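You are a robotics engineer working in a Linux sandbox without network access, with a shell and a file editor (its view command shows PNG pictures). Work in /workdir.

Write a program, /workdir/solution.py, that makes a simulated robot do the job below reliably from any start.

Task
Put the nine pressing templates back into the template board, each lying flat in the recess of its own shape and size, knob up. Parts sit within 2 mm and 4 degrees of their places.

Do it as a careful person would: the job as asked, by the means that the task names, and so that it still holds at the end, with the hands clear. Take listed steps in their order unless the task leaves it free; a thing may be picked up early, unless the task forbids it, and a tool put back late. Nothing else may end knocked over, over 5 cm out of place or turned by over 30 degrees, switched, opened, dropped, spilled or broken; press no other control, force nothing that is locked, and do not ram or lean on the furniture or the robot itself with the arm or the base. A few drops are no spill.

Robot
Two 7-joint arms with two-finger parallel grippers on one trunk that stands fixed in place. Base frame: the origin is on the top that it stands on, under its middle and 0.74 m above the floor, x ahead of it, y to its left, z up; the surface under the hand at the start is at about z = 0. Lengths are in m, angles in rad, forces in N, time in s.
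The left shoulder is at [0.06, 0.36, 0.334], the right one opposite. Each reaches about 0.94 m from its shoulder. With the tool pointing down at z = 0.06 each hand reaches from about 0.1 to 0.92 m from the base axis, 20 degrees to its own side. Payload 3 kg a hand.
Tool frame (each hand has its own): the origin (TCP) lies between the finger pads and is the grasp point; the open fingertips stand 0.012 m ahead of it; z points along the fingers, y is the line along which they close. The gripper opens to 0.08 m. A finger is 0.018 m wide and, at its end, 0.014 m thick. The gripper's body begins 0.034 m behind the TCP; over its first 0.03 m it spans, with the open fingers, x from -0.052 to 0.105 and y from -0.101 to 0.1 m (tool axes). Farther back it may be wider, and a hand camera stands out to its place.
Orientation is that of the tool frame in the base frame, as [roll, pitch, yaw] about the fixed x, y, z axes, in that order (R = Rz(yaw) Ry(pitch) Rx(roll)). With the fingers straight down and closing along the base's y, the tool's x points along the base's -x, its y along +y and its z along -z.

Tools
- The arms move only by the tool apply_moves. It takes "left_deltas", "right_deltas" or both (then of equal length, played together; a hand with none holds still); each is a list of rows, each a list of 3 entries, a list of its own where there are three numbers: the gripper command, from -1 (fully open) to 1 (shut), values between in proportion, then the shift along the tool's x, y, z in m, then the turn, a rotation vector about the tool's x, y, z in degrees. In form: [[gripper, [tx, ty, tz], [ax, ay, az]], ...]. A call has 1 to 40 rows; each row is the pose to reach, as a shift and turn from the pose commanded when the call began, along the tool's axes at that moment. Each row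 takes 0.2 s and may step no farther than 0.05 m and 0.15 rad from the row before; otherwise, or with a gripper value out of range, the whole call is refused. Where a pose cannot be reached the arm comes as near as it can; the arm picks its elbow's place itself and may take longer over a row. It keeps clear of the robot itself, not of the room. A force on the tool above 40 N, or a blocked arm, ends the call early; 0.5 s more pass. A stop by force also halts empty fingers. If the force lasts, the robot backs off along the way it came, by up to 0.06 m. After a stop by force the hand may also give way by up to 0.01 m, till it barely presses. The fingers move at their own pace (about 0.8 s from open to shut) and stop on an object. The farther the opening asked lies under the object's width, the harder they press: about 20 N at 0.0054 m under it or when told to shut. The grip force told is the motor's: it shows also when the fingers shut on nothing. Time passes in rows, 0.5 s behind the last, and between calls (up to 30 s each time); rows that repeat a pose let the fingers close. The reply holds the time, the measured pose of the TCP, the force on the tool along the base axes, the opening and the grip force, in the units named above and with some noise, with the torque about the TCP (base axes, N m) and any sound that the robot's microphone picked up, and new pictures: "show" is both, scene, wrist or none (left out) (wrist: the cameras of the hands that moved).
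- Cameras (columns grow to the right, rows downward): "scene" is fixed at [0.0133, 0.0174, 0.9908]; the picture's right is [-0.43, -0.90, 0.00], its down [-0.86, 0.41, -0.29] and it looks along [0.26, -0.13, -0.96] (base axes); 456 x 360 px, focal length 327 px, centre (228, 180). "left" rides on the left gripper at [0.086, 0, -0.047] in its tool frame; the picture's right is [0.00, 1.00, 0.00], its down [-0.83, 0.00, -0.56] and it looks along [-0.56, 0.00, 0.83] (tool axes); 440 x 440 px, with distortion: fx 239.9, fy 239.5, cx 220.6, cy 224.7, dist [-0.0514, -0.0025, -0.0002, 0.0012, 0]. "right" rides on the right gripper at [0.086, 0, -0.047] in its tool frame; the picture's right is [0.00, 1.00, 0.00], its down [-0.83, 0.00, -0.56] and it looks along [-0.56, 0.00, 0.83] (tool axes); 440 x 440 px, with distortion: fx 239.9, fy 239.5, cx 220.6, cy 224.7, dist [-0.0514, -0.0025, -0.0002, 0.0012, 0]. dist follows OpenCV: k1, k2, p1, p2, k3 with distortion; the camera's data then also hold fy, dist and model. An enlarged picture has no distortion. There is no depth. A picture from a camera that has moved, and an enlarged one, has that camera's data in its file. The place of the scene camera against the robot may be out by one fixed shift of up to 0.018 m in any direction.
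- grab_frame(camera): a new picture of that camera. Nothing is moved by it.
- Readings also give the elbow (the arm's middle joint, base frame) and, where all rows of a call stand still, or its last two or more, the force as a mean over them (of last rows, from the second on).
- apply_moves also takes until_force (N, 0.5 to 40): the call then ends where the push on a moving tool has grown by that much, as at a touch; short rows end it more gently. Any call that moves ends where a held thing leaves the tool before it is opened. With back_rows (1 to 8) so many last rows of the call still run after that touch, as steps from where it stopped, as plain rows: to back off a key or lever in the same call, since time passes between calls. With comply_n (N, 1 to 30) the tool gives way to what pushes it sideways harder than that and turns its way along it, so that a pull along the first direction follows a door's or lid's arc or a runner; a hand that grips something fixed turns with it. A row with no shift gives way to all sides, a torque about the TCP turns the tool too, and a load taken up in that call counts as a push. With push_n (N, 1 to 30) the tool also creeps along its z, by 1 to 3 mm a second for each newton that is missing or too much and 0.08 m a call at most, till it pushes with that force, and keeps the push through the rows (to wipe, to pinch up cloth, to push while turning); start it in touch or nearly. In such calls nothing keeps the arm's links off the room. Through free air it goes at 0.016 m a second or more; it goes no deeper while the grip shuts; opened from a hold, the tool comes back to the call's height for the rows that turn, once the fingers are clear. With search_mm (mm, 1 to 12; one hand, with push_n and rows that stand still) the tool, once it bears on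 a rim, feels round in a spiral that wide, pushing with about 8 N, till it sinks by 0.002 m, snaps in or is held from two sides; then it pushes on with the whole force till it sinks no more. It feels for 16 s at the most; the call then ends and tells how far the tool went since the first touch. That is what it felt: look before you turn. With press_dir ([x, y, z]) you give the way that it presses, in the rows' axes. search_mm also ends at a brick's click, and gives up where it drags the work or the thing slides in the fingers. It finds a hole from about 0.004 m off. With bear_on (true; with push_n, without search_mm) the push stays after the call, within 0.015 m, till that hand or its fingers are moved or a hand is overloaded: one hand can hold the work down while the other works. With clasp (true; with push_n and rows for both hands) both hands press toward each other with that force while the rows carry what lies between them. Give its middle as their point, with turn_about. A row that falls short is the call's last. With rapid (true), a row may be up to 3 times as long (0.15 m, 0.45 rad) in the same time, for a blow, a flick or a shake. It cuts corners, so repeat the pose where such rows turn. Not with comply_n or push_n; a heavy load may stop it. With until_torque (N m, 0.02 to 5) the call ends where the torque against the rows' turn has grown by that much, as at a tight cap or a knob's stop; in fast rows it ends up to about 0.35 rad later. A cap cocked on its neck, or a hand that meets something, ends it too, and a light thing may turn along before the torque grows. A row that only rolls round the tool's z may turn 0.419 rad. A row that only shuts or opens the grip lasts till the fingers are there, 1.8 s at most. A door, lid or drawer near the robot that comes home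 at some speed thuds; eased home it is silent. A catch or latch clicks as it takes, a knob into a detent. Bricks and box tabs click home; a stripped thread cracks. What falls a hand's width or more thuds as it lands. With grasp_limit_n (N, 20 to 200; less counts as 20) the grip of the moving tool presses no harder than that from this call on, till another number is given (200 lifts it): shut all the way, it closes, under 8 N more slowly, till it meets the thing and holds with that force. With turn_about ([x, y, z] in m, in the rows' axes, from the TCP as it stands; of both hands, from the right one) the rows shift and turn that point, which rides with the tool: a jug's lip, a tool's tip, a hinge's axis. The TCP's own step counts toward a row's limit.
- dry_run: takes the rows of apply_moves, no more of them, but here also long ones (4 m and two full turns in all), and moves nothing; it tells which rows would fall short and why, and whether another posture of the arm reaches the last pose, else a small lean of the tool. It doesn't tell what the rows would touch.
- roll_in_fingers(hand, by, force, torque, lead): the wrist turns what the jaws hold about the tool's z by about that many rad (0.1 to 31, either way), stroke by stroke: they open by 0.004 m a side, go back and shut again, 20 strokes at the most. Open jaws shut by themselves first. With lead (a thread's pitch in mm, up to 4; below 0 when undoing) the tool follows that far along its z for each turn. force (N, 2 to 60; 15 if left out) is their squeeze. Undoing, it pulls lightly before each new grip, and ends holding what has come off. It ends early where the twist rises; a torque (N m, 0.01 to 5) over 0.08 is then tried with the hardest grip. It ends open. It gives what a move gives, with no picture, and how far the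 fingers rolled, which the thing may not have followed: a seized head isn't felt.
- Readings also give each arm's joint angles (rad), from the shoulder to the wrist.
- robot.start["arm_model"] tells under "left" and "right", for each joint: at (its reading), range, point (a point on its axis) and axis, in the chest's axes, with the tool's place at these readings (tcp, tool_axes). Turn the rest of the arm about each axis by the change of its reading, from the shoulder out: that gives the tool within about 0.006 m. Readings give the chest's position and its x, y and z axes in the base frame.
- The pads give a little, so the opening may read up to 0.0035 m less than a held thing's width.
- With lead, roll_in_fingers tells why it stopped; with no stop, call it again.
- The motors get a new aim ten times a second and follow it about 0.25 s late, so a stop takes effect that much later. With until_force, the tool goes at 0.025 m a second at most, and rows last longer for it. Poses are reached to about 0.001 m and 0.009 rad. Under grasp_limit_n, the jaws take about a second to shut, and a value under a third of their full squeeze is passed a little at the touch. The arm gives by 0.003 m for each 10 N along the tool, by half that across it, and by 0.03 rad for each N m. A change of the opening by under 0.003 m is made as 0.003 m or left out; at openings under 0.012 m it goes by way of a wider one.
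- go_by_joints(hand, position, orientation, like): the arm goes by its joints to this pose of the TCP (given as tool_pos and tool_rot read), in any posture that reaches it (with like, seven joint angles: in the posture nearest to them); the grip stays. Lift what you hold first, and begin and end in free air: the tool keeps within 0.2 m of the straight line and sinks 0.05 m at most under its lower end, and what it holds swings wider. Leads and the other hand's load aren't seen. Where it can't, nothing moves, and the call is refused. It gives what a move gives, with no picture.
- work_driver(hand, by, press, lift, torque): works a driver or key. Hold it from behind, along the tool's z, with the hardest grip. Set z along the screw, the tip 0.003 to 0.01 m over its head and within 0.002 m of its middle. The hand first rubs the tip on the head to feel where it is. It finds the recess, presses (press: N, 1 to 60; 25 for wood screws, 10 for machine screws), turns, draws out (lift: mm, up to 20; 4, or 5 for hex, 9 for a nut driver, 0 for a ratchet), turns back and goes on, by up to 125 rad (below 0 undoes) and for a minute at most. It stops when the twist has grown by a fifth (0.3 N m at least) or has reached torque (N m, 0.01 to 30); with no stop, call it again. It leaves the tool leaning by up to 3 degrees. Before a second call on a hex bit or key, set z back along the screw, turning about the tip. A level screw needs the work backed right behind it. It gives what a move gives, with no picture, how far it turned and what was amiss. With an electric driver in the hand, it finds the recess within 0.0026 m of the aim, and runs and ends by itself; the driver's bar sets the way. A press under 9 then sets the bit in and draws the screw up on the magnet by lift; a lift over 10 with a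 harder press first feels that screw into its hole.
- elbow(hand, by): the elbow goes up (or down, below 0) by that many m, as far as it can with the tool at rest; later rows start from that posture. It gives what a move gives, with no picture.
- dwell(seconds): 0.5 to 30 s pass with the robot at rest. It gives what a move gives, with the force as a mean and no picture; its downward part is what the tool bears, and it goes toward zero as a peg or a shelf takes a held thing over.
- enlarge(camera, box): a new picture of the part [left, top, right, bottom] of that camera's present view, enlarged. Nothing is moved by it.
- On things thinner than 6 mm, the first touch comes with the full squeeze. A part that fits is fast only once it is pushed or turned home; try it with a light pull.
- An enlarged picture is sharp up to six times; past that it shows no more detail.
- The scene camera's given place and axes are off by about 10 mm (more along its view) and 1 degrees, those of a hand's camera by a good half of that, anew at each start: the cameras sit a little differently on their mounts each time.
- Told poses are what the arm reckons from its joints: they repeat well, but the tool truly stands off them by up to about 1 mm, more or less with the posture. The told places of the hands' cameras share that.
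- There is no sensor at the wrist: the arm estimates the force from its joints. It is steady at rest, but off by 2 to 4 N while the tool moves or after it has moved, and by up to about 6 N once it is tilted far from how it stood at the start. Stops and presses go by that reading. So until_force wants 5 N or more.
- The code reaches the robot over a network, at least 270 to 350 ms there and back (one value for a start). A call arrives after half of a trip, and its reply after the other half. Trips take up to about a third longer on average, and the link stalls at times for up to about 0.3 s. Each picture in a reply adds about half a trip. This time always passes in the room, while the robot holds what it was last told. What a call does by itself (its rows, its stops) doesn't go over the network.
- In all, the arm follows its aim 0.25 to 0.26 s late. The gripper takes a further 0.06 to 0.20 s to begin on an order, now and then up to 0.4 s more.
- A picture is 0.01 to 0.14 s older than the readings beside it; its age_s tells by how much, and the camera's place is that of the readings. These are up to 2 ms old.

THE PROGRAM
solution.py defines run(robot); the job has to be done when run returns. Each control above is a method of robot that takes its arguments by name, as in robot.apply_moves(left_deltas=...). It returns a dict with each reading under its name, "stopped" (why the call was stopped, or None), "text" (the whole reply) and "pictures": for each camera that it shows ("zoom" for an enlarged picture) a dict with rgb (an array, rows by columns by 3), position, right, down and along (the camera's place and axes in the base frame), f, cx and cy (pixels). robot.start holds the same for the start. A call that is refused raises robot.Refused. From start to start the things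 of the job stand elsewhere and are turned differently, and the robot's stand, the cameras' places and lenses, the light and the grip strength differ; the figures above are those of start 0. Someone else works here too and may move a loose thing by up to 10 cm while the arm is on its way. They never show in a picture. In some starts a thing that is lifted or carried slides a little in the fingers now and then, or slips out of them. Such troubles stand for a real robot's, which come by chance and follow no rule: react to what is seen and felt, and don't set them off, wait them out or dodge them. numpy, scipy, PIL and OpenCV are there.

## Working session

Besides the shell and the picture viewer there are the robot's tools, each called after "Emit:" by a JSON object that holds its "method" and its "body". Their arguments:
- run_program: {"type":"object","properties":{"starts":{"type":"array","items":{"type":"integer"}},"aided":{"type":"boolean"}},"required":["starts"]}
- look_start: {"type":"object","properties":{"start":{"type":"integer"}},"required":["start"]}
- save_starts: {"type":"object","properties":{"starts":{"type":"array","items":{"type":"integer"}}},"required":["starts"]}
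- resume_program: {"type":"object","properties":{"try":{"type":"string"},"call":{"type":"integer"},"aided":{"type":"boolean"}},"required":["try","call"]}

Start 0 reads:
time_s: 0.0
left_tool_pos: [0.6183, 0.0983, 0.3492]
left_tool_rot: [3.141, 0.0, 3.142]
left_force: [0.0, 0.0, 0.0]
left_ft_torque: [0.0, 0.0, 0.0]
left_gripper_width: 0.0799
left_gripper_force: 0.1
left_joint angles: [0.372, 0.197, 0.073, 1.77, -0.016, 1.176, 0.449]
left_elbow: [0.1909, 0.303, 0.628]
right_tool_pos: [0.5249, -0.419, 0.2485]
right_tool_rot: [3.142, 0.0, -3.14]
right_force: [0.0, 0.0, 0.0]
right_ft_torque: [0.0, 0.0, 0.0]
right_gripper_width: 0.0799
right_gripper_force: 0.0
right_joint angles: [-0.133, -0.12, 0.007, 2.443, 0.0, 0.819, -0.127]
right_elbow: [0.1039, -0.3648, 0.6582]
chest position: [-0.0001, 0.0001, 0.3341]
chest axes: [[1.0, 0.0004, 0.0], [-0.0004, 1.0, 0.0], [0.0, 0.0, 1.0]]
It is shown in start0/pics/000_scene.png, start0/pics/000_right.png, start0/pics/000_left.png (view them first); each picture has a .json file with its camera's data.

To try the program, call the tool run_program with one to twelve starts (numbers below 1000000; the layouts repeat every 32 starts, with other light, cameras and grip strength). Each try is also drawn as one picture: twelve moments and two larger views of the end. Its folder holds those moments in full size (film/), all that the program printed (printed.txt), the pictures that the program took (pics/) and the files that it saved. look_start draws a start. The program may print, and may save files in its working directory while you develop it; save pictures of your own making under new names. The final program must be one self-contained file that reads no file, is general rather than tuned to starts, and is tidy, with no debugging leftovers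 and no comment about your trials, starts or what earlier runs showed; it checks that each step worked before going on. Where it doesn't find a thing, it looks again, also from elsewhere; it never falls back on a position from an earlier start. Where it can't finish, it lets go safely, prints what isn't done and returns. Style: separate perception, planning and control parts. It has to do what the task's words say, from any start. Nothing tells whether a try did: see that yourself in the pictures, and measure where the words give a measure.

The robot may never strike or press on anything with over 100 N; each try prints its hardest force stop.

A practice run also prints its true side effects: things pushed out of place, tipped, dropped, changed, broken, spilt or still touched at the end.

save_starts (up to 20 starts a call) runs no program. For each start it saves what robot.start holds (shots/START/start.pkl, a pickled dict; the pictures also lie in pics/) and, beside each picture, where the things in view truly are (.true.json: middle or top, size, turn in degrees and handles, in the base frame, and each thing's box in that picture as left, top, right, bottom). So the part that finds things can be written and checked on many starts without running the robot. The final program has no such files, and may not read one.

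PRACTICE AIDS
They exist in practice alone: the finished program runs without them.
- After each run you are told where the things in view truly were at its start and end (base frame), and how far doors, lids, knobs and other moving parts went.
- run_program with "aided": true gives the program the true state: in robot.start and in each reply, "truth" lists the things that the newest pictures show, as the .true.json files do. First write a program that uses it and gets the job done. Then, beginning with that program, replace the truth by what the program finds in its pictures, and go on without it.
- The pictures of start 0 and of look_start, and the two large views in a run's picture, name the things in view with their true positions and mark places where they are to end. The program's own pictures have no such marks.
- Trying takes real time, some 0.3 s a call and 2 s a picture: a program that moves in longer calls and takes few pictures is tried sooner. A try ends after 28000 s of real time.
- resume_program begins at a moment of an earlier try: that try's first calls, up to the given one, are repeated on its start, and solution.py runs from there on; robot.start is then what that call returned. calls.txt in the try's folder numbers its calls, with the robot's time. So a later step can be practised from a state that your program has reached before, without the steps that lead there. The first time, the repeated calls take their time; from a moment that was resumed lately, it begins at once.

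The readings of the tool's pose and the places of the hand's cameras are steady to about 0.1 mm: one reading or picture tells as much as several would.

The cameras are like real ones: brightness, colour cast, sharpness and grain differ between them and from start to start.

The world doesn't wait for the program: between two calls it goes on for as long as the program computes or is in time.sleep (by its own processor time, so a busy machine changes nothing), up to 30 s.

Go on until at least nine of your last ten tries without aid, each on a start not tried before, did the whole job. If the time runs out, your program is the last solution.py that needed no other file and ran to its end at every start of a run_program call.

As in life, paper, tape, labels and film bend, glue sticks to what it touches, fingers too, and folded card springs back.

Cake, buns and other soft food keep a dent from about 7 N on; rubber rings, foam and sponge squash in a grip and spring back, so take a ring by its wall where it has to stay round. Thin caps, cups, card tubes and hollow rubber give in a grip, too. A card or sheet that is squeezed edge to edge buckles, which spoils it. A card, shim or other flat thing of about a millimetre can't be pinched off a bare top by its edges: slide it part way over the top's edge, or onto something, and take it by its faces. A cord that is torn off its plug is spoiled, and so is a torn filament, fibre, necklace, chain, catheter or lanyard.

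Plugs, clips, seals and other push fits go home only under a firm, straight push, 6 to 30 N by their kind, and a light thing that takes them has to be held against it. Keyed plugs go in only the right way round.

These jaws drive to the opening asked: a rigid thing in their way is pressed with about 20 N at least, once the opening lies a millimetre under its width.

```bash
cd /workdir; ls -laR . | head -50; for f in start0/pics/*.json; do echo $f; cat $f; echo; done; nproc; free -g; python3 -c "import sys, numpy, scipy, cv2, PIL; print(sys.version, numpy.__version__, scipy.__version__, cv2.__version__, PIL.__version__)"
```

```text
.:
total 16
drwxr-xr-x  4 agent agent 4096 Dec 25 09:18 .
drwxr-xr-x 22 root  root  4096 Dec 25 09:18 ..
drwxr-xr-x  2 agent agent 4096 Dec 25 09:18 pics
drwxr-xr-x  3 agent agent 4096 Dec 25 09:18 start0

./pics:
total 8
drwxr-xr-x 2 agent agent 4096 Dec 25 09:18 .
drwxr-xr-x 4 agent agent 4096 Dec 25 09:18 ..

./start0:
total 12
drwxr-xr-x 3 agent agent 4096 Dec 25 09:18 .
drwxr-xr-x 4 agent agent 4096 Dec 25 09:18 ..
drwxr-xr-x 2 agent agent 4096 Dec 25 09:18 pics

./start0/pics:
total 804
drwxr-xr-x 2 agent agent   4096 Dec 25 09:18 .
drwxr-xr-x 3 agent agent   4096 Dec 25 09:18 ..
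-rw-r--r-- 1 agent agent    276 Jan  1  1970 000_left.json
-rw-r--r-- 1 agent agent 250265 Jan  1  1970 000_left.png
-rw-r--r-- 1 agent agent    278 Jan  1  1970 000_right.json
-rw-r--r-- 1 agent agent 264091 Jan  1  1970 000_right.png
-rw-r--r-- 1 agent agent    197 Jan  1  1970 000_scene.json
-rw-r--r-- 1 agent agent 279009 Jan  1  1970 000_scene.png
start0/pics/000_left.json
{"position": [0.5322, 0.0987, 0.3964], "right": [-0.0004, 1.0, -0.0017], "down": [0.8268, 0.0013, 0.5624], "along": [0.5624, -0.0013, -0.8268], "f": 239.9, "cx": 220.6, "cy": 224.7, "fy": 239.5, "dist": [-0.0514, -0.0025, -0.0002, 0.0012, 0], "model": "radial", "age_s": 0.05}
start0/pics/000_right.json
{"position": [0.4387, -0.4188, 0.2964], "right": [-0.0019, 1.0, -0.0026], "down": [0.8276, 0.0031, 0.5613], "along": [0.5613, -0.0011, -0.8276], "f": 239.9, "cx": 220.6, "cy": 224.7, "fy": 239.5, "dist": [-0.0514, -0.0025, -0.0002, 0.0012, 0], "model": "radial", "age_s": 0.039}
start0/pics/000_scene.json
{"position": [0.0133, 0.0174, 0.9908], "right": [-0.4318, -0.902, 0.0], "down": [-0.8625, 0.4129, -0.2925], "along": [0.2638, -0.1263, -0.9563], "f": 327.4, "cx": 228.0, "cy": 180.0, "age_s": 0.04}
2
               total        used        free      shared  buff/cache   available
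Mem:               3           0           3           0           0           3
Swap:              0           0           0
3.13.15 (main, Aug  5 2026, 12:25:43) [GCC 15.3.0] 2.3.5 1.16.1 4.12.0 12.3.0
```

View /workdir/start0/pics/000_scene.png

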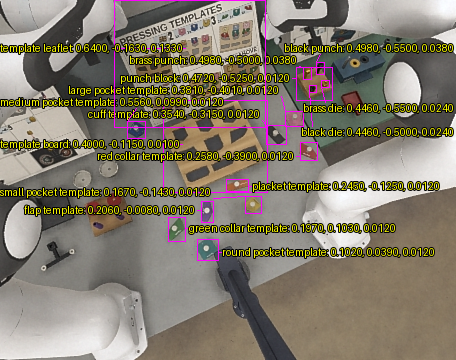

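View /workdir/start0/pics/000_right.png

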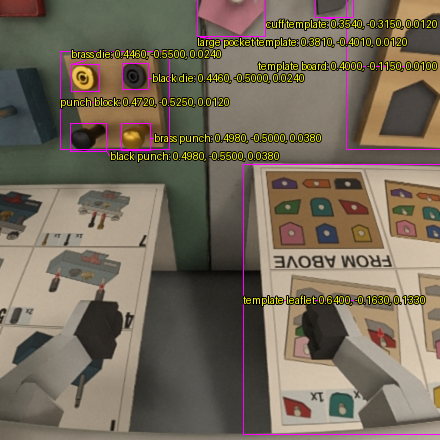

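View /workdir/start0/pics/000_left.png

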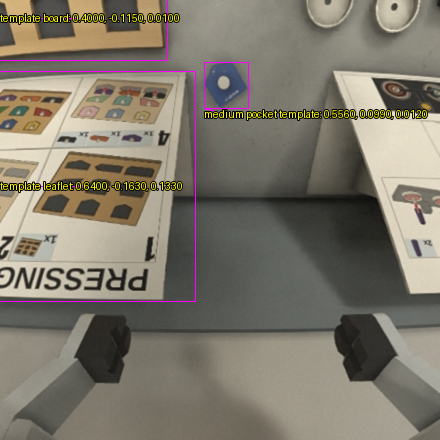

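Emit:
{"method": "save_starts", "body": {"starts": [0,1,2,3,4,5,6,7,8,9,10,11,12,13,14,15,16,17,18,19]}}

```text
shots/0: start.pkl, pics/000_scene.true.json, pics/000_right.true.json, pics/000_left.true.json
shots/1: start.pkl, pics/000_scene.true.json, pics/000_right.true.json, pics/000_left.true.json
shots/2: start.pkl, pics/000_scene.true.json, pics/000_right.true.json, pics/000_left.true.json
shots/3: start.pkl, pics/000_scene.true.json, pics/000_right.true.json, pics/000_left.true.json
shots/4: start.pkl, pics/000_scene.true.json, pics/000_right.true.json, pics/000_left.true.json
shots/5: start.pkl, pics/000_scene.true.json, pics/000_right.true.json, pics/000_left.true.json
shots/6: start.pkl, pics/000_scene.true.json, pics/000_right.true.json, pics/000_left.true.json
shots/7: start.pkl, pics/000_scene.true.json, pics/000_right.true.json, pics/000_left.true.json
shots/8: start.pkl, pics/000_scene.true.json, pics/000_right.true.json, pics/000_left.true.json
shots/9: start.pkl, pics/000_scene.true.json, pics/000_right.true.json, pics/000_left.true.json
shots/10: start.pkl, pics/000_scene.true.json, pics/000_right.true.json, pics/000_left.true.json
shots/11: start.pkl, pics/000_scene.true.json, pics/000_right.true.json, pics/000_left.true.json
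shots/12: start.pkl, pics/000_scene.true.json, pics/000_right.true.json, pics/000_left.true.json
shots/13: start.pkl, pics/000_scene.true.json, pics/000_right.true.json, pics/000_left.true.json
shots/14: start.pkl, pics/000_scene.true.json, pics/000_right.true.json, pics/000_left.true.json
shots/15: start.pkl, pics/000_scene.true.json, pics/000_right.true.json, pics/000_left.true.json
shots/16: start.pkl, pics/000_scene.true.json, pics/000_right.true.json, pics/000_left.true.json
shots/17: start.pkl, pics/000_scene.true.json, pics/000_right.true.json, pics/000_left.true.json
shots/18: start.pkl, pics/000_scene.true.json, pics/000_right.true.json, pics/000_left.true.json
shots/19: start.pkl, pics/000_scene.true.json, pics/000_right.true.json, pics/000_left.true.json
```

Emit:
{"method": "look_start", "body": {"start": 1}}

```text
time_s: 0.0
left_tool_pos: [0.5843, 0.0604, 0.3126]
left_tool_rot: [-3.141, 0.0, -3.14]
left_force: [0.0, 0.0, 0.0]
left_ft_torque: [0.0, 0.0, 0.0]
left_gripper_width: 0.08
left_gripper_force: 0.0
left_joint angles: [0.457, 0.185, 0.066, 1.881, -0.012, 1.077, 0.529]
left_elbow: [0.1821, 0.294, 0.6292]
right_tool_pos: [0.4026, -0.352, 0.3056]
right_tool_rot: [-3.142, 0.0, -3.14]
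right_force: [0.0, 0.0, 0.0]
right_ft_torque: [0.0, 0.0, 0.0]
right_gripper_width: 0.08
right_gripper_force: 0.0
right_joint angles: [-0.016, -0.625, 0.037, 2.733, 0.024, 1.031, 0.0]
right_elbow: [-0.058, -0.3549, 0.639]
chest position: [-0.0, 0.0001, 0.3342]
chest axes: [[1.0, 0.0004, 0.0], [-0.0004, 1.0, 0.0], [0.0, 0.0, 1.0]]
pictures: runs/002_start1/pics/000_scene.png, runs/002_start1/pics/000_right.png, runs/002_start1/pics/000_left.png
```

```bash
cd /workdir; ls -R shots/0 runs; python3 -c "
import json
d=json.load(open('shots/0/pics/000_scene.true.json'))
print(json.dumps(d)[:6000])
import pickle
s=pickle.load(open('shots/0/start.pkl','rb'))
for k,v in s.items():
    if k=='pictures':
        for c,p in v.items(): print(c,{kk:(vv if kk!='rgb' else vv.shape) for kk,vv in p.items()})
    else: print(k,':',v)
"
```

```text
runs:
002_start1

runs/002_start1:
pics

runs/002_start1/pics:
000_left.json
000_left.png
000_right.json
000_right.png
000_scene.json
000_scene.png

shots/0:
pics
start.pkl

shots/0/pics:
000_left.json
000_left.png
000_left.true.json
000_right.json
000_right.png
000_right.true.json
000_scene.json
000_scene.png
000_scene.true.json
{"time_s": 0.0, "things": [{"name": "template board", "centre": [0.4, -0.115, 0.01], "size": [0.272, 0.23, 0.019], "yaw": -90.0, "tilt": 0, "foot_top_z": [0.0, 0.019], "box": [163, 100, 267, 192]}, {"name": "cuff template", "centre": [0.354, -0.315, 0.012], "size": [0.072, 0.032, 0.024], "yaw": -165.0, "tilt": 0, "foot_top_z": [0.0, 0.024], "box": [266, 125, 286, 144]}, {"name": "placket template", "centre": [0.245, -0.125, 0.012], "size": [0.073, 0.024, 0.024], "yaw": 82.0, "tilt": 0, "foot_top_z": [0.0, 0.024], "box": [226, 179, 248, 191]}, {"name": "flap template", "centre": [0.206, -0.008, 0.012], "size": [0.064, 0.034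, 0.024], "yaw": -30.0, "tilt": 0, "foot_top_z": [0.0, 0.024], "box": [201, 201, 213, 222]}, {"name": "red collar template", "centre": [0.258, -0.39, 0.012], "size": [0.068, 0.04, 0.024], "yaw": 43.0, "tilt": 0, "foot_top_z": [0.0, 0.024], "box": [300, 142, 317, 160]}, {"name": "round pocket template", "centre": [0.102, 0.039, 0.012], "size": [0.052, 0.052, 0.024], "yaw": 98.0, "tilt": 0, "foot_top_z": [0.0, 0.024], "box": [197, 239, 218, 260]}, {"name": "green collar template", "centre": [0.197, 0.103, 0.012], "size": [0.068, 0.04, 0.024], "yaw": 108.0, "tilt": 0, "foot_top_z": [0.0, 0.024], "box": [168, 217, 185, 241]}, {"name": "small pocket template", "centre": [0.167, -0.143, 0.012], "size": [0.04, 0.044, 0.024], "yaw": -160.0, "tilt": 0, "foot_top_z": [0.0, 0.024], "box": [245, 196, 261, 213]}, {"name": "medium pocket template", "centre": [0.556, 0.099, 0.012], "size": [0.047, 0.051, 0.024], "yaw": -55.0, "tilt": 0, "foot_top_z": [0.0, 0.024], "box": [127, 121, 145, 138]}, {"name": "large pocket template", "centre": [0.381, -0.401, 0.012], "size": [0.054, 0.058, 0.024], "yaw": 159.0, "tilt": 0, "foot_top_z": [0.0, 0.024], "box": [285, 111, 303, 126]}, {"name": "brass punch", "centre": [0.498, -0.5, 0.038], "size": [0.02, 0.02, 0.066], "yaw": -90.0, "tilt": 0, "foot_top_z": [0.005, 0.071], "box": [303, 67, 311, 79]}, {"name": "black punch", "centre": [0.498, -0.55, 0.038], "size": [0.02, 0.02, 0.066], "yaw": -90.0, "tilt": 0, "foot_top_z": [0.005, 0.071], "box": [316, 62, 324, 74]}, {"name": "black die", "centre": [0.446, -0.5, 0.024], "size": [0.022, 0.021, 0.021], "yaw": -90.0, "tilt": 0, "foot_top_z": [0.013, 0.034], "box": [309, 85, 316, 92]}, {"name": "punch block", "centre": [0.472, -0.525, 0.012], "size": [0.088, 0.092, 0.024], "yaw": -90.0, "tilt": 0, "foot_top_z":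 [0.0, 0.024], "box": [296, 67, 332, 100]}, {"name": "brass die", "centre": [0.446, -0.55, 0.024], "size": [0.022, 0.021, 0.021], "yaw": -90.0, "tilt": 0, "foot_top_z": [0.013, 0.034], "box": [321, 80, 329, 87]}, {"name": "template leaflet", "centre": [0.64, -0.163, 0.133], "size": [0.42, 0.193, 0.265], "yaw": -90.0, "tilt": 0, "foot_top_z": [0.0, 0.265], "box": [114, 0, 265, 127]}]}
stopped : None
text : time_s: 0.0
left_tool_pos: [0.6183, 0.0983, 0.3492]
left_tool_rot: [3.141, 0.0, 3.142]
left_force: [0.0, 0.0, 0.0]
left_ft_torque: [0.0, 0.0, 0.0]
left_gripper_width: 0.0799
left_gripper_force: 0.1
left_joint angles: [0.372, 0.197, 0.073, 1.77, -0.016, 1.176, 0.449]
left_elbow: [0.1909, 0.303, 0.628]
right_tool_pos: [0.5249, -0.419, 0.2485]
right_tool_rot: [3.142, 0.0, -3.14]
right_force: [0.0, 0.0, 0.0]
right_ft_torque: [0.0, 0.0, 0.0]
right_gripper_width: 0.0799
right_gripper_force: 0.0
right_joint angles: [-0.133, -0.12, 0.007, 2.443, 0.0, 0.819, -0.127]
right_elbow: [0.1039, -0.3648, 0.6582]
chest position: [-0.0001, 0.0001, 0.3341]
chest axes: [[1.0, 0.0004, 0.0], [-0.0004, 1.0, 0.0], [0.0, 0.0, 1.0]]
time_s : 0.0
left_tool_pos : [0.6183, 0.0983, 0.3492]
left_tool_rot : [3.141, 0.0, 3.142]
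left_force : [0.0, 0.0, 0.0]
left_ft_torque : [0.0, 0.0, 0.0]
left_gripper_width : 0.0799
left_gripper_force : 0.1
left_joint angles : [0.372, 0.197, 0.073, 1.77, -0.016, 1.176, 0.449]
left_elbow : [0.1909, 0.303, 0.628]
right_tool_pos : [0.5249, -0.419, 0.2485]
right_tool_rot : [3.142, 0.0, -3.14]
right_force : [0.0, 0.0, 0.0]
right_ft_torque : [0.0, 0.0, 0.0]
right_gripper_width : 0.0799
right_gripper_force : 0.0
right_joint angles : [-0.133, -0.12, 0.007, 2.443, 0.0, 0.819, -0.127]
right_elbow : [0.1039, -0.3648, 0.6582]
chest position : [-0.0001, 0.0001, 0.3341]
chest axes : [[1.0, 0.0004, 0.0], [-0.0004, 1.0, 0.0], [0.0, 0.0, 1.0]]
scene {'position': array([0.0133, 0.0174, 0.9908]), 'right': array([-0.4318, -0.902 ,  0.    ]), 'down': array([-0.8625,  0.4129, -0.2925]), 'along': array([ 0.2638, -0.1263, -0.9563]), 'f': 327.4, 'cx': 228.0, 'cy': 180.0, 'age_s': 0.04, 'rgb': (360, 456, 3)}
right {'position': array([ 0.4387, -0.4188,  0.2964]), 'right': array([-0.0019,  1.    , -0.0026]), 'down': array([0.8276, 0.0031, 0.5613]), 'along': array([ 0.5613, -0.0011, -0.8276]), 'f': 239.9, 'cx': 220.6, 'cy': 224.7, 'fy': 239.5, 'dist': array([-0.0514, -0.0025, -0.0002,  0.0012,  0.    ]), 'model': 'radial', 'age_s': 0.039, 'rgb': (440, 440, 3)}
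left {'position': array([0.5322, 0.0987, 0.3964]), 'right': array([-4.0e-04,  1.0e+00, -1.7e-03]), 'down': array([0.8268, 0.0013, 0.5624]), 'along': array([ 0.5624, -0.0013, -0.8268]), 'f': 239.9, 'cx': 220.6, 'cy': 224.7, 'fy': 239.5, 'dist': array([-0.0514, -0.0025, -0.0002,  0.0012,  0.    ]), 'model': 'radial', 'age_s': 0.05, 'rgb': (440, 440, 3)}
arm_model : {'left': {'at': [0.37176, 0.19705, 0.07261, 1.76924, -0.01571, 1.17583, 0.44925], 'range': [[-2.86234, 2.86234], [-1.72788, 1.72788], [-2.86234, 2.86234], [0.10472, 3.03687], [-2.86234, 2.86234], [-0.57596, 3.12414], [-3.64774, 2.07694]], 'point': [[0.06, 0.36, 0.0], [0.06, 0.36, 0.0], [0.1176, 0.3375, 0.3099], [0.1906, 0.3026, 0.2938], [0.5391, 0.1362, 0.2222], [0.5391, 0.1362, 0.2222], [0.6184, 0.098, 0.1152]], 'axis': [[0.0, 0.0, -1.0], [0.3633, 0.9317, 0.0], [-0.1824, 0.0711, -0.9807], [0.4286, 0.9034, -0.0142], [-0.8316, 0.4006, 0.3847], [0.434, 0.9009, 0.0002], [-0.0001, -0.0002, 1.0]], 'slides': [False, False, False, False, False, False, False], 'tcp': [0.6184, 0.098, 0.0152], 'tool_axes': [[-1.0, -0.0003, -0.0001], [-0.0003, 1.0, 0.0002], [0.0001, 0.0002, -1.0]]}, 'right': {'at': [-0.13265, -0.12113, 0.00646, 2.44398, 0.00017, 0.81943, -0.12793], 'range': [[-2.86234, 2.86234], [-1.72788, 1.72788], [-2.86234, 2.86234], [0.10472, 3.03687], [-2.86234, 2.86234], [-0.57596, 3.12414], [-3.64774, 2.07694]], 'point': [[0.06, -0.36, 0.0], [0.06, -0.36, 0.0], [0.0222, -0.355, 0.3137], [0.1034, -0.3653, 0.3237], [0.4375, -0.4078, 0.1216], [0.4375, -0.4078, 0.1216], [0.5247, -0.419, 0.0145]], 'axis': [[0.0, 0.0, 1.0], [0.1323, 0.9912, 0.0], [-0.1197, 0.016, 0.9927], [0.1259, 0.992, -0.0008], [0.7243, -0.0925, -0.6832], [0.126, 0.992, -0.0006], [-0.0008, -0.0005, -1.0]], 'slides': [False, False, False, False, False,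 False, False], 'tcp': [0.5246, -0.419, -0.0855], 'tool_axes': [[-1.0, -0.0015, 0.0008], [-0.0015, 1.0, -0.0005], [-0.0008, -0.0005, -1.0]]}}
```

Emit:
{"method": "save_starts", "body": {"starts": [20,21,22,23,24,25,26,27,28,29,30,31]}}

```text
shots/20: start.pkl, pics/000_scene.true.json, pics/000_right.true.json, pics/000_left.true.json
shots/21: start.pkl, pics/000_scene.true.json, pics/000_right.true.json, pics/000_left.true.json
shots/22: start.pkl, pics/000_scene.true.json, pics/000_right.true.json, pics/000_left.true.json
shots/23: start.pkl, pics/000_scene.true.json, pics/000_right.true.json, pics/000_left.true.json
shots/24: start.pkl, pics/000_scene.true.json, pics/000_right.true.json, pics/000_left.true.json
shots/25: start.pkl, pics/000_scene.true.json, pics/000_right.true.json, pics/000_left.true.json
shots/26: start.pkl, pics/000_scene.true.json, pics/000_right.true.json, pics/000_left.true.json
shots/27: start.pkl, pics/000_scene.true.json, pics/000_right.true.json, pics/000_left.true.json
shots/28: start.pkl, pics/000_scene.true.json, pics/000_right.true.json, pics/000_left.true.json
shots/29: start.pkl, pics/000_scene.true.json, pics/000_right.true.json, pics/000_left.true.json
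shots/30: start.pkl, pics/000_scene.true.json, pics/000_right.true.json, pics/000_left.true.json
shots/31: start.pkl, pics/000_scene.true.json, pics/000_right.true.json, pics/000_left.true.json
```

```bash
cd /workdir; mkdir -p dev view; cat > dev/mont.py <<'E'
import sys, cv2, numpy as np
def mont(imgs, cols, scale=1.0):
    imgs=[cv2.resize(i,None,fx=scale,fy=scale,interpolation=cv2.INTER_CUBIC) for i in imgs]
    h=max(i.shape[0] for i in imgs); w=max(i.shape[1] for i in imgs)
    rows=(len(imgs)+cols-1)//cols
    out=np.zeros((rows*h,cols*w,3),np.uint8)
    for k,i in enumerate(imgs):
        if i.ndim==2: i=np.dstack([i]*3)
        out[k//cols*h:k//cols*h+i.shape[0],k%cols*w:k%cols*w+i.shape[1]]=i
    return out
if __name__=='__main__':
    out=sys.argv[1]; cols=int(sys.argv[2]); sc=float(sys.argv[3])
    cv2.imwrite(out,mont([cv2.imread(f) for f in sys.argv[4:]],cols,sc))
E
python3 dev/mont.py view/a.png 1 3 shots/0/pics/000_scene.png
python3 dev/mont.py view/b.png 4 1 $(for i in $(seq 1 12); do echo shots/$i/pics/000_scene.png; done)
python3 - <<'E'
import json,numpy as np
from collections import defaultdict
D=defaultdict(list)
for i in range(32):
    seen={}
    for c in ['scene','left','right']:
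        d=json.load(open(f'shots/{i}/pics/000_{c}.true.json'))
        for t in d['things']:
            seen.setdefault(t['name'],t)
    n=sum(1 for k in seen if k.endswith('template'))
    d=json.load(open(f'shots/{i}/pics/000_scene.true.json'))
    ns=sum(1 for t in d['things'] if t['name'].endswith('template'))
    b=seen['template board']; l=seen.get('template leaflet')
    print(i,n,ns,b['centre'],b['size'],b['yaw'],l and (l['centre'],l['yaw']),[k for k in seen if not 'template' in k])
    for k,t in seen.items(): D[k].append(t['centre']+t['size']+[t['tilt']])
for k,v in D.items():
    v=np.array(v); print(k,len(v),v.min(0),v.max(0))
E
```

```text
0 9 9 [0.4, -0.115, 0.01] [0.272, 0.23, 0.019] -90.0 ([0.64, -0.163, 0.133], -90.0) ['brass punch', 'black punch', 'black die', 'punch block', 'brass die']
1 9 9 [0.408, -0.111, 0.01] [0.272, 0.23, 0.019] -92.0 ([0.641, -0.115, 0.133], -90.0) ['brass punch', 'black die', 'black punch', 'brass die', 'punch block']
2 9 9 [0.396, -0.097, 0.01] [0.272, 0.23, 0.019] -88.0 ([0.641, -0.115, 0.133], -90.0) ['brass punch', 'black die', 'black punch', 'brass die', 'punch block']
3 9 9 [0.406, -0.2, 0.01] [0.272, 0.23, 0.019] -87.0 ([0.641, -0.165, 0.133], -90.0) ['brass punch', 'black die', 'black punch', 'brass die', 'punch block']
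4 9 9 [0.364, -0.128, 0.01] [0.272, 0.23, 0.019] -93.0 None ['brass punch', 'black die', 'black punch', 'cone cup', 'brass die', 'punch block']
5 9 9 [0.35, -0.098, 0.01] [0.272, 0.23, 0.019] -87.0 ([0.594, -0.129, 0.133], -90.0) ['brass punch', 'black punch', 'black die', 'punch block', 'brass die']
6 8 8 [0.402, -0.417, 0.01] [0.272, 0.23, 0.019] -92.0 ([0.641, -0.415, 0.133], -90.0) ['cone cup', 'felt pad', 'cone stand leaflet', 'pad peg board']
7 9 9 [0.407, -0.083, 0.01] [0.272, 0.23, 0.019] -90.0 ([0.643, -0.096, 0.133], -90.0) ['brass punch', 'black die', 'black punch', 'punch block', 'cone cup']
8 9 9 [0.4, -0.315, 0.01] [0.272, 0.23, 0.019] -90.0 ([0.642, -0.31, 0.133], -89.0) ['cone cup', 'black die', 'brass punch', 'felt pad']
9 9 9 [0.408, -0.074, 0.01] [0.272, 0.23, 0.019] -93.0 ([0.641, -0.115, 0.133], -90.0) ['brass punch', 'cone cup', 'black die', 'black punch']
10 9 9 [0.401, -0.099, 0.01] [0.272, 0.23, 0.019] -89.0 ([0.638, -0.111, 0.133], -88.0) ['brass punch', 'black die', 'black punch', 'brass die', 'punch block']
11 9 9 [0.396, -0.117, 0.01] [0.272, 0.23, 0.019] -91.0 ([0.638, -0.087, 0.133], -90.0) ['brass punch', 'black punch', 'black die', 'brass die', 'punch block']
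12 9 9 [0.315, -0.454, 0.01] [0.272, 0.23, 0.019] -92.0 None ['cone stand leaflet', 'cone cup', 'felt pad', 'cone stand base']
13 9 9 [0.378, -0.097, 0.01] [0.272, 0.23, 0.019] -97.0 ([0.641, -0.115, 0.133], -90.0) ['brass punch', 'black punch', 'black die', 'punch block', 'brass die']
14 9 9 [0.4, -0.171, 0.01] [0.272, 0.23, 0.019] -92.0 ([0.641, -0.165, 0.133], -90.0) ['cone cup', 'brass punch', 'black die', 'felt pad', 'black punch']
15 8 8 [0.41, -0.144, 0.01] [0.272, 0.23, 0.019] -90.0 ([0.641, -0.115, 0.133], -90.0) ['brass punch', 'black punch', 'black die', 'brass die', 'punch block', 'eyelet jig leaflet']
16 9 9 [0.384, -0.1, 0.01] [0.272, 0.23, 0.019] -90.0 ([0.634, -0.125, 0.133], -90.0) ['brass punch', 'black punch', 'black die', 'punch block', 'cone cup']
17 9 9 [0.393, -0.136, 0.01] [0.272, 0.23, 0.019] -89.0 ([0.641, -0.115, 0.133], -90.0) ['brass punch', 'black punch', 'black die', 'brass die', 'punch block']
18 9 9 [0.4, -0.161, 0.01] [0.272, 0.23, 0.019] -87.0 ([0.641, -0.115, 0.133], -90.0) ['brass punch', 'black die', 'black punch', 'punch block', 'brass die']
19 9 9 [0.393, -0.129, 0.01] [0.272, 0.23, 0.019] -89.0 ([0.632, -0.117, 0.133], -89.0) ['cone cup', 'brass punch', 'felt pad', 'black punch']
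20 9 9 [0.399, -0.123, 0.01] [0.272, 0.23, 0.019] -88.0 ([0.64, -0.102, 0.133], -92.0) ['brass punch', 'black punch', 'black die', 'punch block', 'brass die']
21 9 9 [0.409, -0.106, 0.01] [0.272, 0.23, 0.019] -89.0 ([0.641, -0.115, 0.133], -90.0) ['brass punch', 'black die', 'punch block', 'black punch', 'brass die']
22 9 9 [0.404, -0.127, 0.01] [0.272, 0.23, 0.019] -93.0 ([0.641, -0.115, 0.133], -90.0) ['brass punch', 'black punch', 'black die', 'brass die', 'punch block']
23 9 9 [0.391, -0.244, 0.01] [0.272, 0.23, 0.019] -89.0 ([0.638, -0.233, 0.133], -91.0) ['black die', 'brass punch', 'brass die', 'cone cup', 'black punch']
24 9 9 [0.398, -0.136, 0.01] [0.272, 0.23, 0.019] -88.0 ([0.641, -0.115, 0.133], -90.0) ['brass punch', 'black punch', 'black die', 'brass die', 'punch block']
25 9 9 [0.396, -0.086, 0.01] [0.272, 0.23, 0.019] -93.0 ([0.641, -0.115, 0.133], -90.0) ['brass punch', 'black die', 'black punch', 'brass die', 'punch block']
26 9 9 [0.402, -0.225, 0.01] [0.272, 0.23, 0.019] -91.0 None ['brass punch', 'black die', 'black punch', 'punch block', 'brass die', 'cone cup']
27 9 9 [0.36, -0.143, 0.01] [0.272, 0.23, 0.019] -90.0 ([0.597, -0.147, 0.133], -90.0) ['brass punch', 'black die', 'black punch', 'cone cup', 'punch block']
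28 9 9 [0.407, -0.128, 0.01] [0.272, 0.23, 0.019] -91.0 ([0.641, -0.115, 0.133], -90.0) ['cone cup', 'felt pad', 'cone holder']
29 9 9 [0.391, -0.285, 0.01] [0.272, 0.23, 0.019] -88.0 ([0.627, -0.283, 0.133], -90.0) ['cone cup', 'felt pad', 'slug pan']
30 9 9 [0.4, -0.165, 0.01] [0.272, 0.23, 0.019] -90.0 ([0.641, -0.165, 0.133], -90.0) ['brass punch', 'black die', 'black punch', 'brass die', 'punch block']
31 9 9 [0.4, -0.115, 0.01] [0.272, 0.23, 0.019] -90.0 ([0.641, -0.115, 0.133], -90.0) ['cone cup', 'brass punch', 'black punch', 'black die', 'felt pad']
template board 32 [ 0.315 -0.454  0.01   0.272  0.23   0.019  0.   ] [ 0.41  -0.074  0.01   0.272  0.23   0.019  0.   ]
cuff template 32 [ 0.191 -0.705  0.012  0.072  0.032  0.024  0.   ] [ 0.573 -0.192  0.012  0.072  0.032  0.024  0.   ]
placket template 31 [ 0.034 -0.351  0.012  0.073  0.024  0.024  0.   ] [0.358 0.131 0.012 0.073 0.024 0.024 0.   ]
flap template 32 [ 0.1   -0.464  0.012  0.064  0.034  0.024  0.   ] [0.329 0.177 0.012 0.064 0.034 0.024 0.   ]
red collar template 32 [ 0.07  -0.613  0.012  0.068  0.04   0.024  0.   ] [ 0.476 -0.099  0.012  0.068  0.04   0.024  0.   ]
round pocket template 32 [ 0.102 -0.251  0.012  0.052  0.052  0.024  0.   ] [0.573 0.179 0.012 0.052 0.052 0.024 0.   ]
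green collar template 32 [ 0.091 -0.215  0.012  0.068  0.04   0.024  0.   ] [0.484 0.159 0.012 0.068 0.04  0.024 0.   ]
small pocket template 31 [ 0.15  -0.655  0.012  0.04   0.044  0.024  0.   ] [ 0.563 -0.143  0.012  0.04   0.044  0.024  0.   ]
medium pocket template 32 [ 0.074 -0.237  0.012  0.047  0.051  0.024  0.   ] [0.556 0.158 0.012 0.047 0.051 0.024 0.   ]
large pocket template 32 [ 0.057 -0.665  0.012  0.054  0.058  0.024  0.   ] [0.49  0.011 0.012 0.054 0.058 0.024 0.   ]
brass punch 28 [ 0.448 -0.7    0.038  0.02   0.02   0.066  0.   ] [ 0.498 -0.5    0.038  0.02   0.02   0.066  0.   ]
black punch 27 [ 0.448 -0.65   0.038  0.02   0.02   0.066  0.   ] [ 0.498 -0.55   0.038  0.02   0.02   0.066  0.   ]
black die 27 [ 0.396 -0.7    0.024  0.022  0.021  0.021  0.   ] [ 0.446 -0.5    0.024  0.022  0.021  0.021  0.   ]
punch block 22 [ 0.422 -0.625  0.012  0.088  0.092  0.024  0.   ] [ 0.472 -0.525  0.012  0.088  0.092  0.024  0.   ]
brass die 20 [ 0.396 -0.65   0.024  0.022  0.021  0.021  0.   ] [ 0.446 -0.55   0.024  0.022  0.021  0.021  0.   ]
template leaflet 29 [ 0.594 -0.415  0.133  0.42   0.193  0.265  0.   ] [ 0.643 -0.087  0.133  0.42   0.193  0.265  0.   ]
cone cup 15 [ 0.412 -0.073  0.007  0.058  0.055  0.013  0.   ] [0.462 0.227 0.007 0.058 0.055 0.013 0.   ]
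felt pad 8 [ 0.303 -0.059  0.021  0.044  0.042  0.006  0.   ] [0.353 0.241 0.021 0.044 0.042 0.006 0.   ]
cone stand leaflet 2 [0.586 0.11  0.133 0.42  0.193 0.265 0.   ] [0.636 0.16  0.133 0.42  0.193 0.265 0.   ]
pad peg board 1 [ 0.327 -0.025  0.013  0.12   0.11   0.025  0.   ] [ 0.327 -0.025  0.013  0.12   0.11   0.025  0.   ]
cone stand base 1 [0.354 0.11  0.024 0.17  0.1   0.048 0.   ] [0.354 0.11  0.024 0.17  0.1   0.048 0.   ]
eyelet jig leaflet 1 [ 0.656 -0.7    0.14   0.42   0.165  0.279  0.   ] [ 0.656 -0.7    0.14   0.42   0.165  0.279  0.   ]
cone holder 1 [0.295 0.241 0.031 0.018 0.017 0.045 0.   ] [0.295 0.241 0.031 0.018 0.017 0.045 0.   ]
slug pan 1 [ 0.345 -0.814  0.007  0.058  0.087  0.015  0.   ] [ 0.345 -0.814  0.007  0.058  0.087  0.015  0.   ]
```

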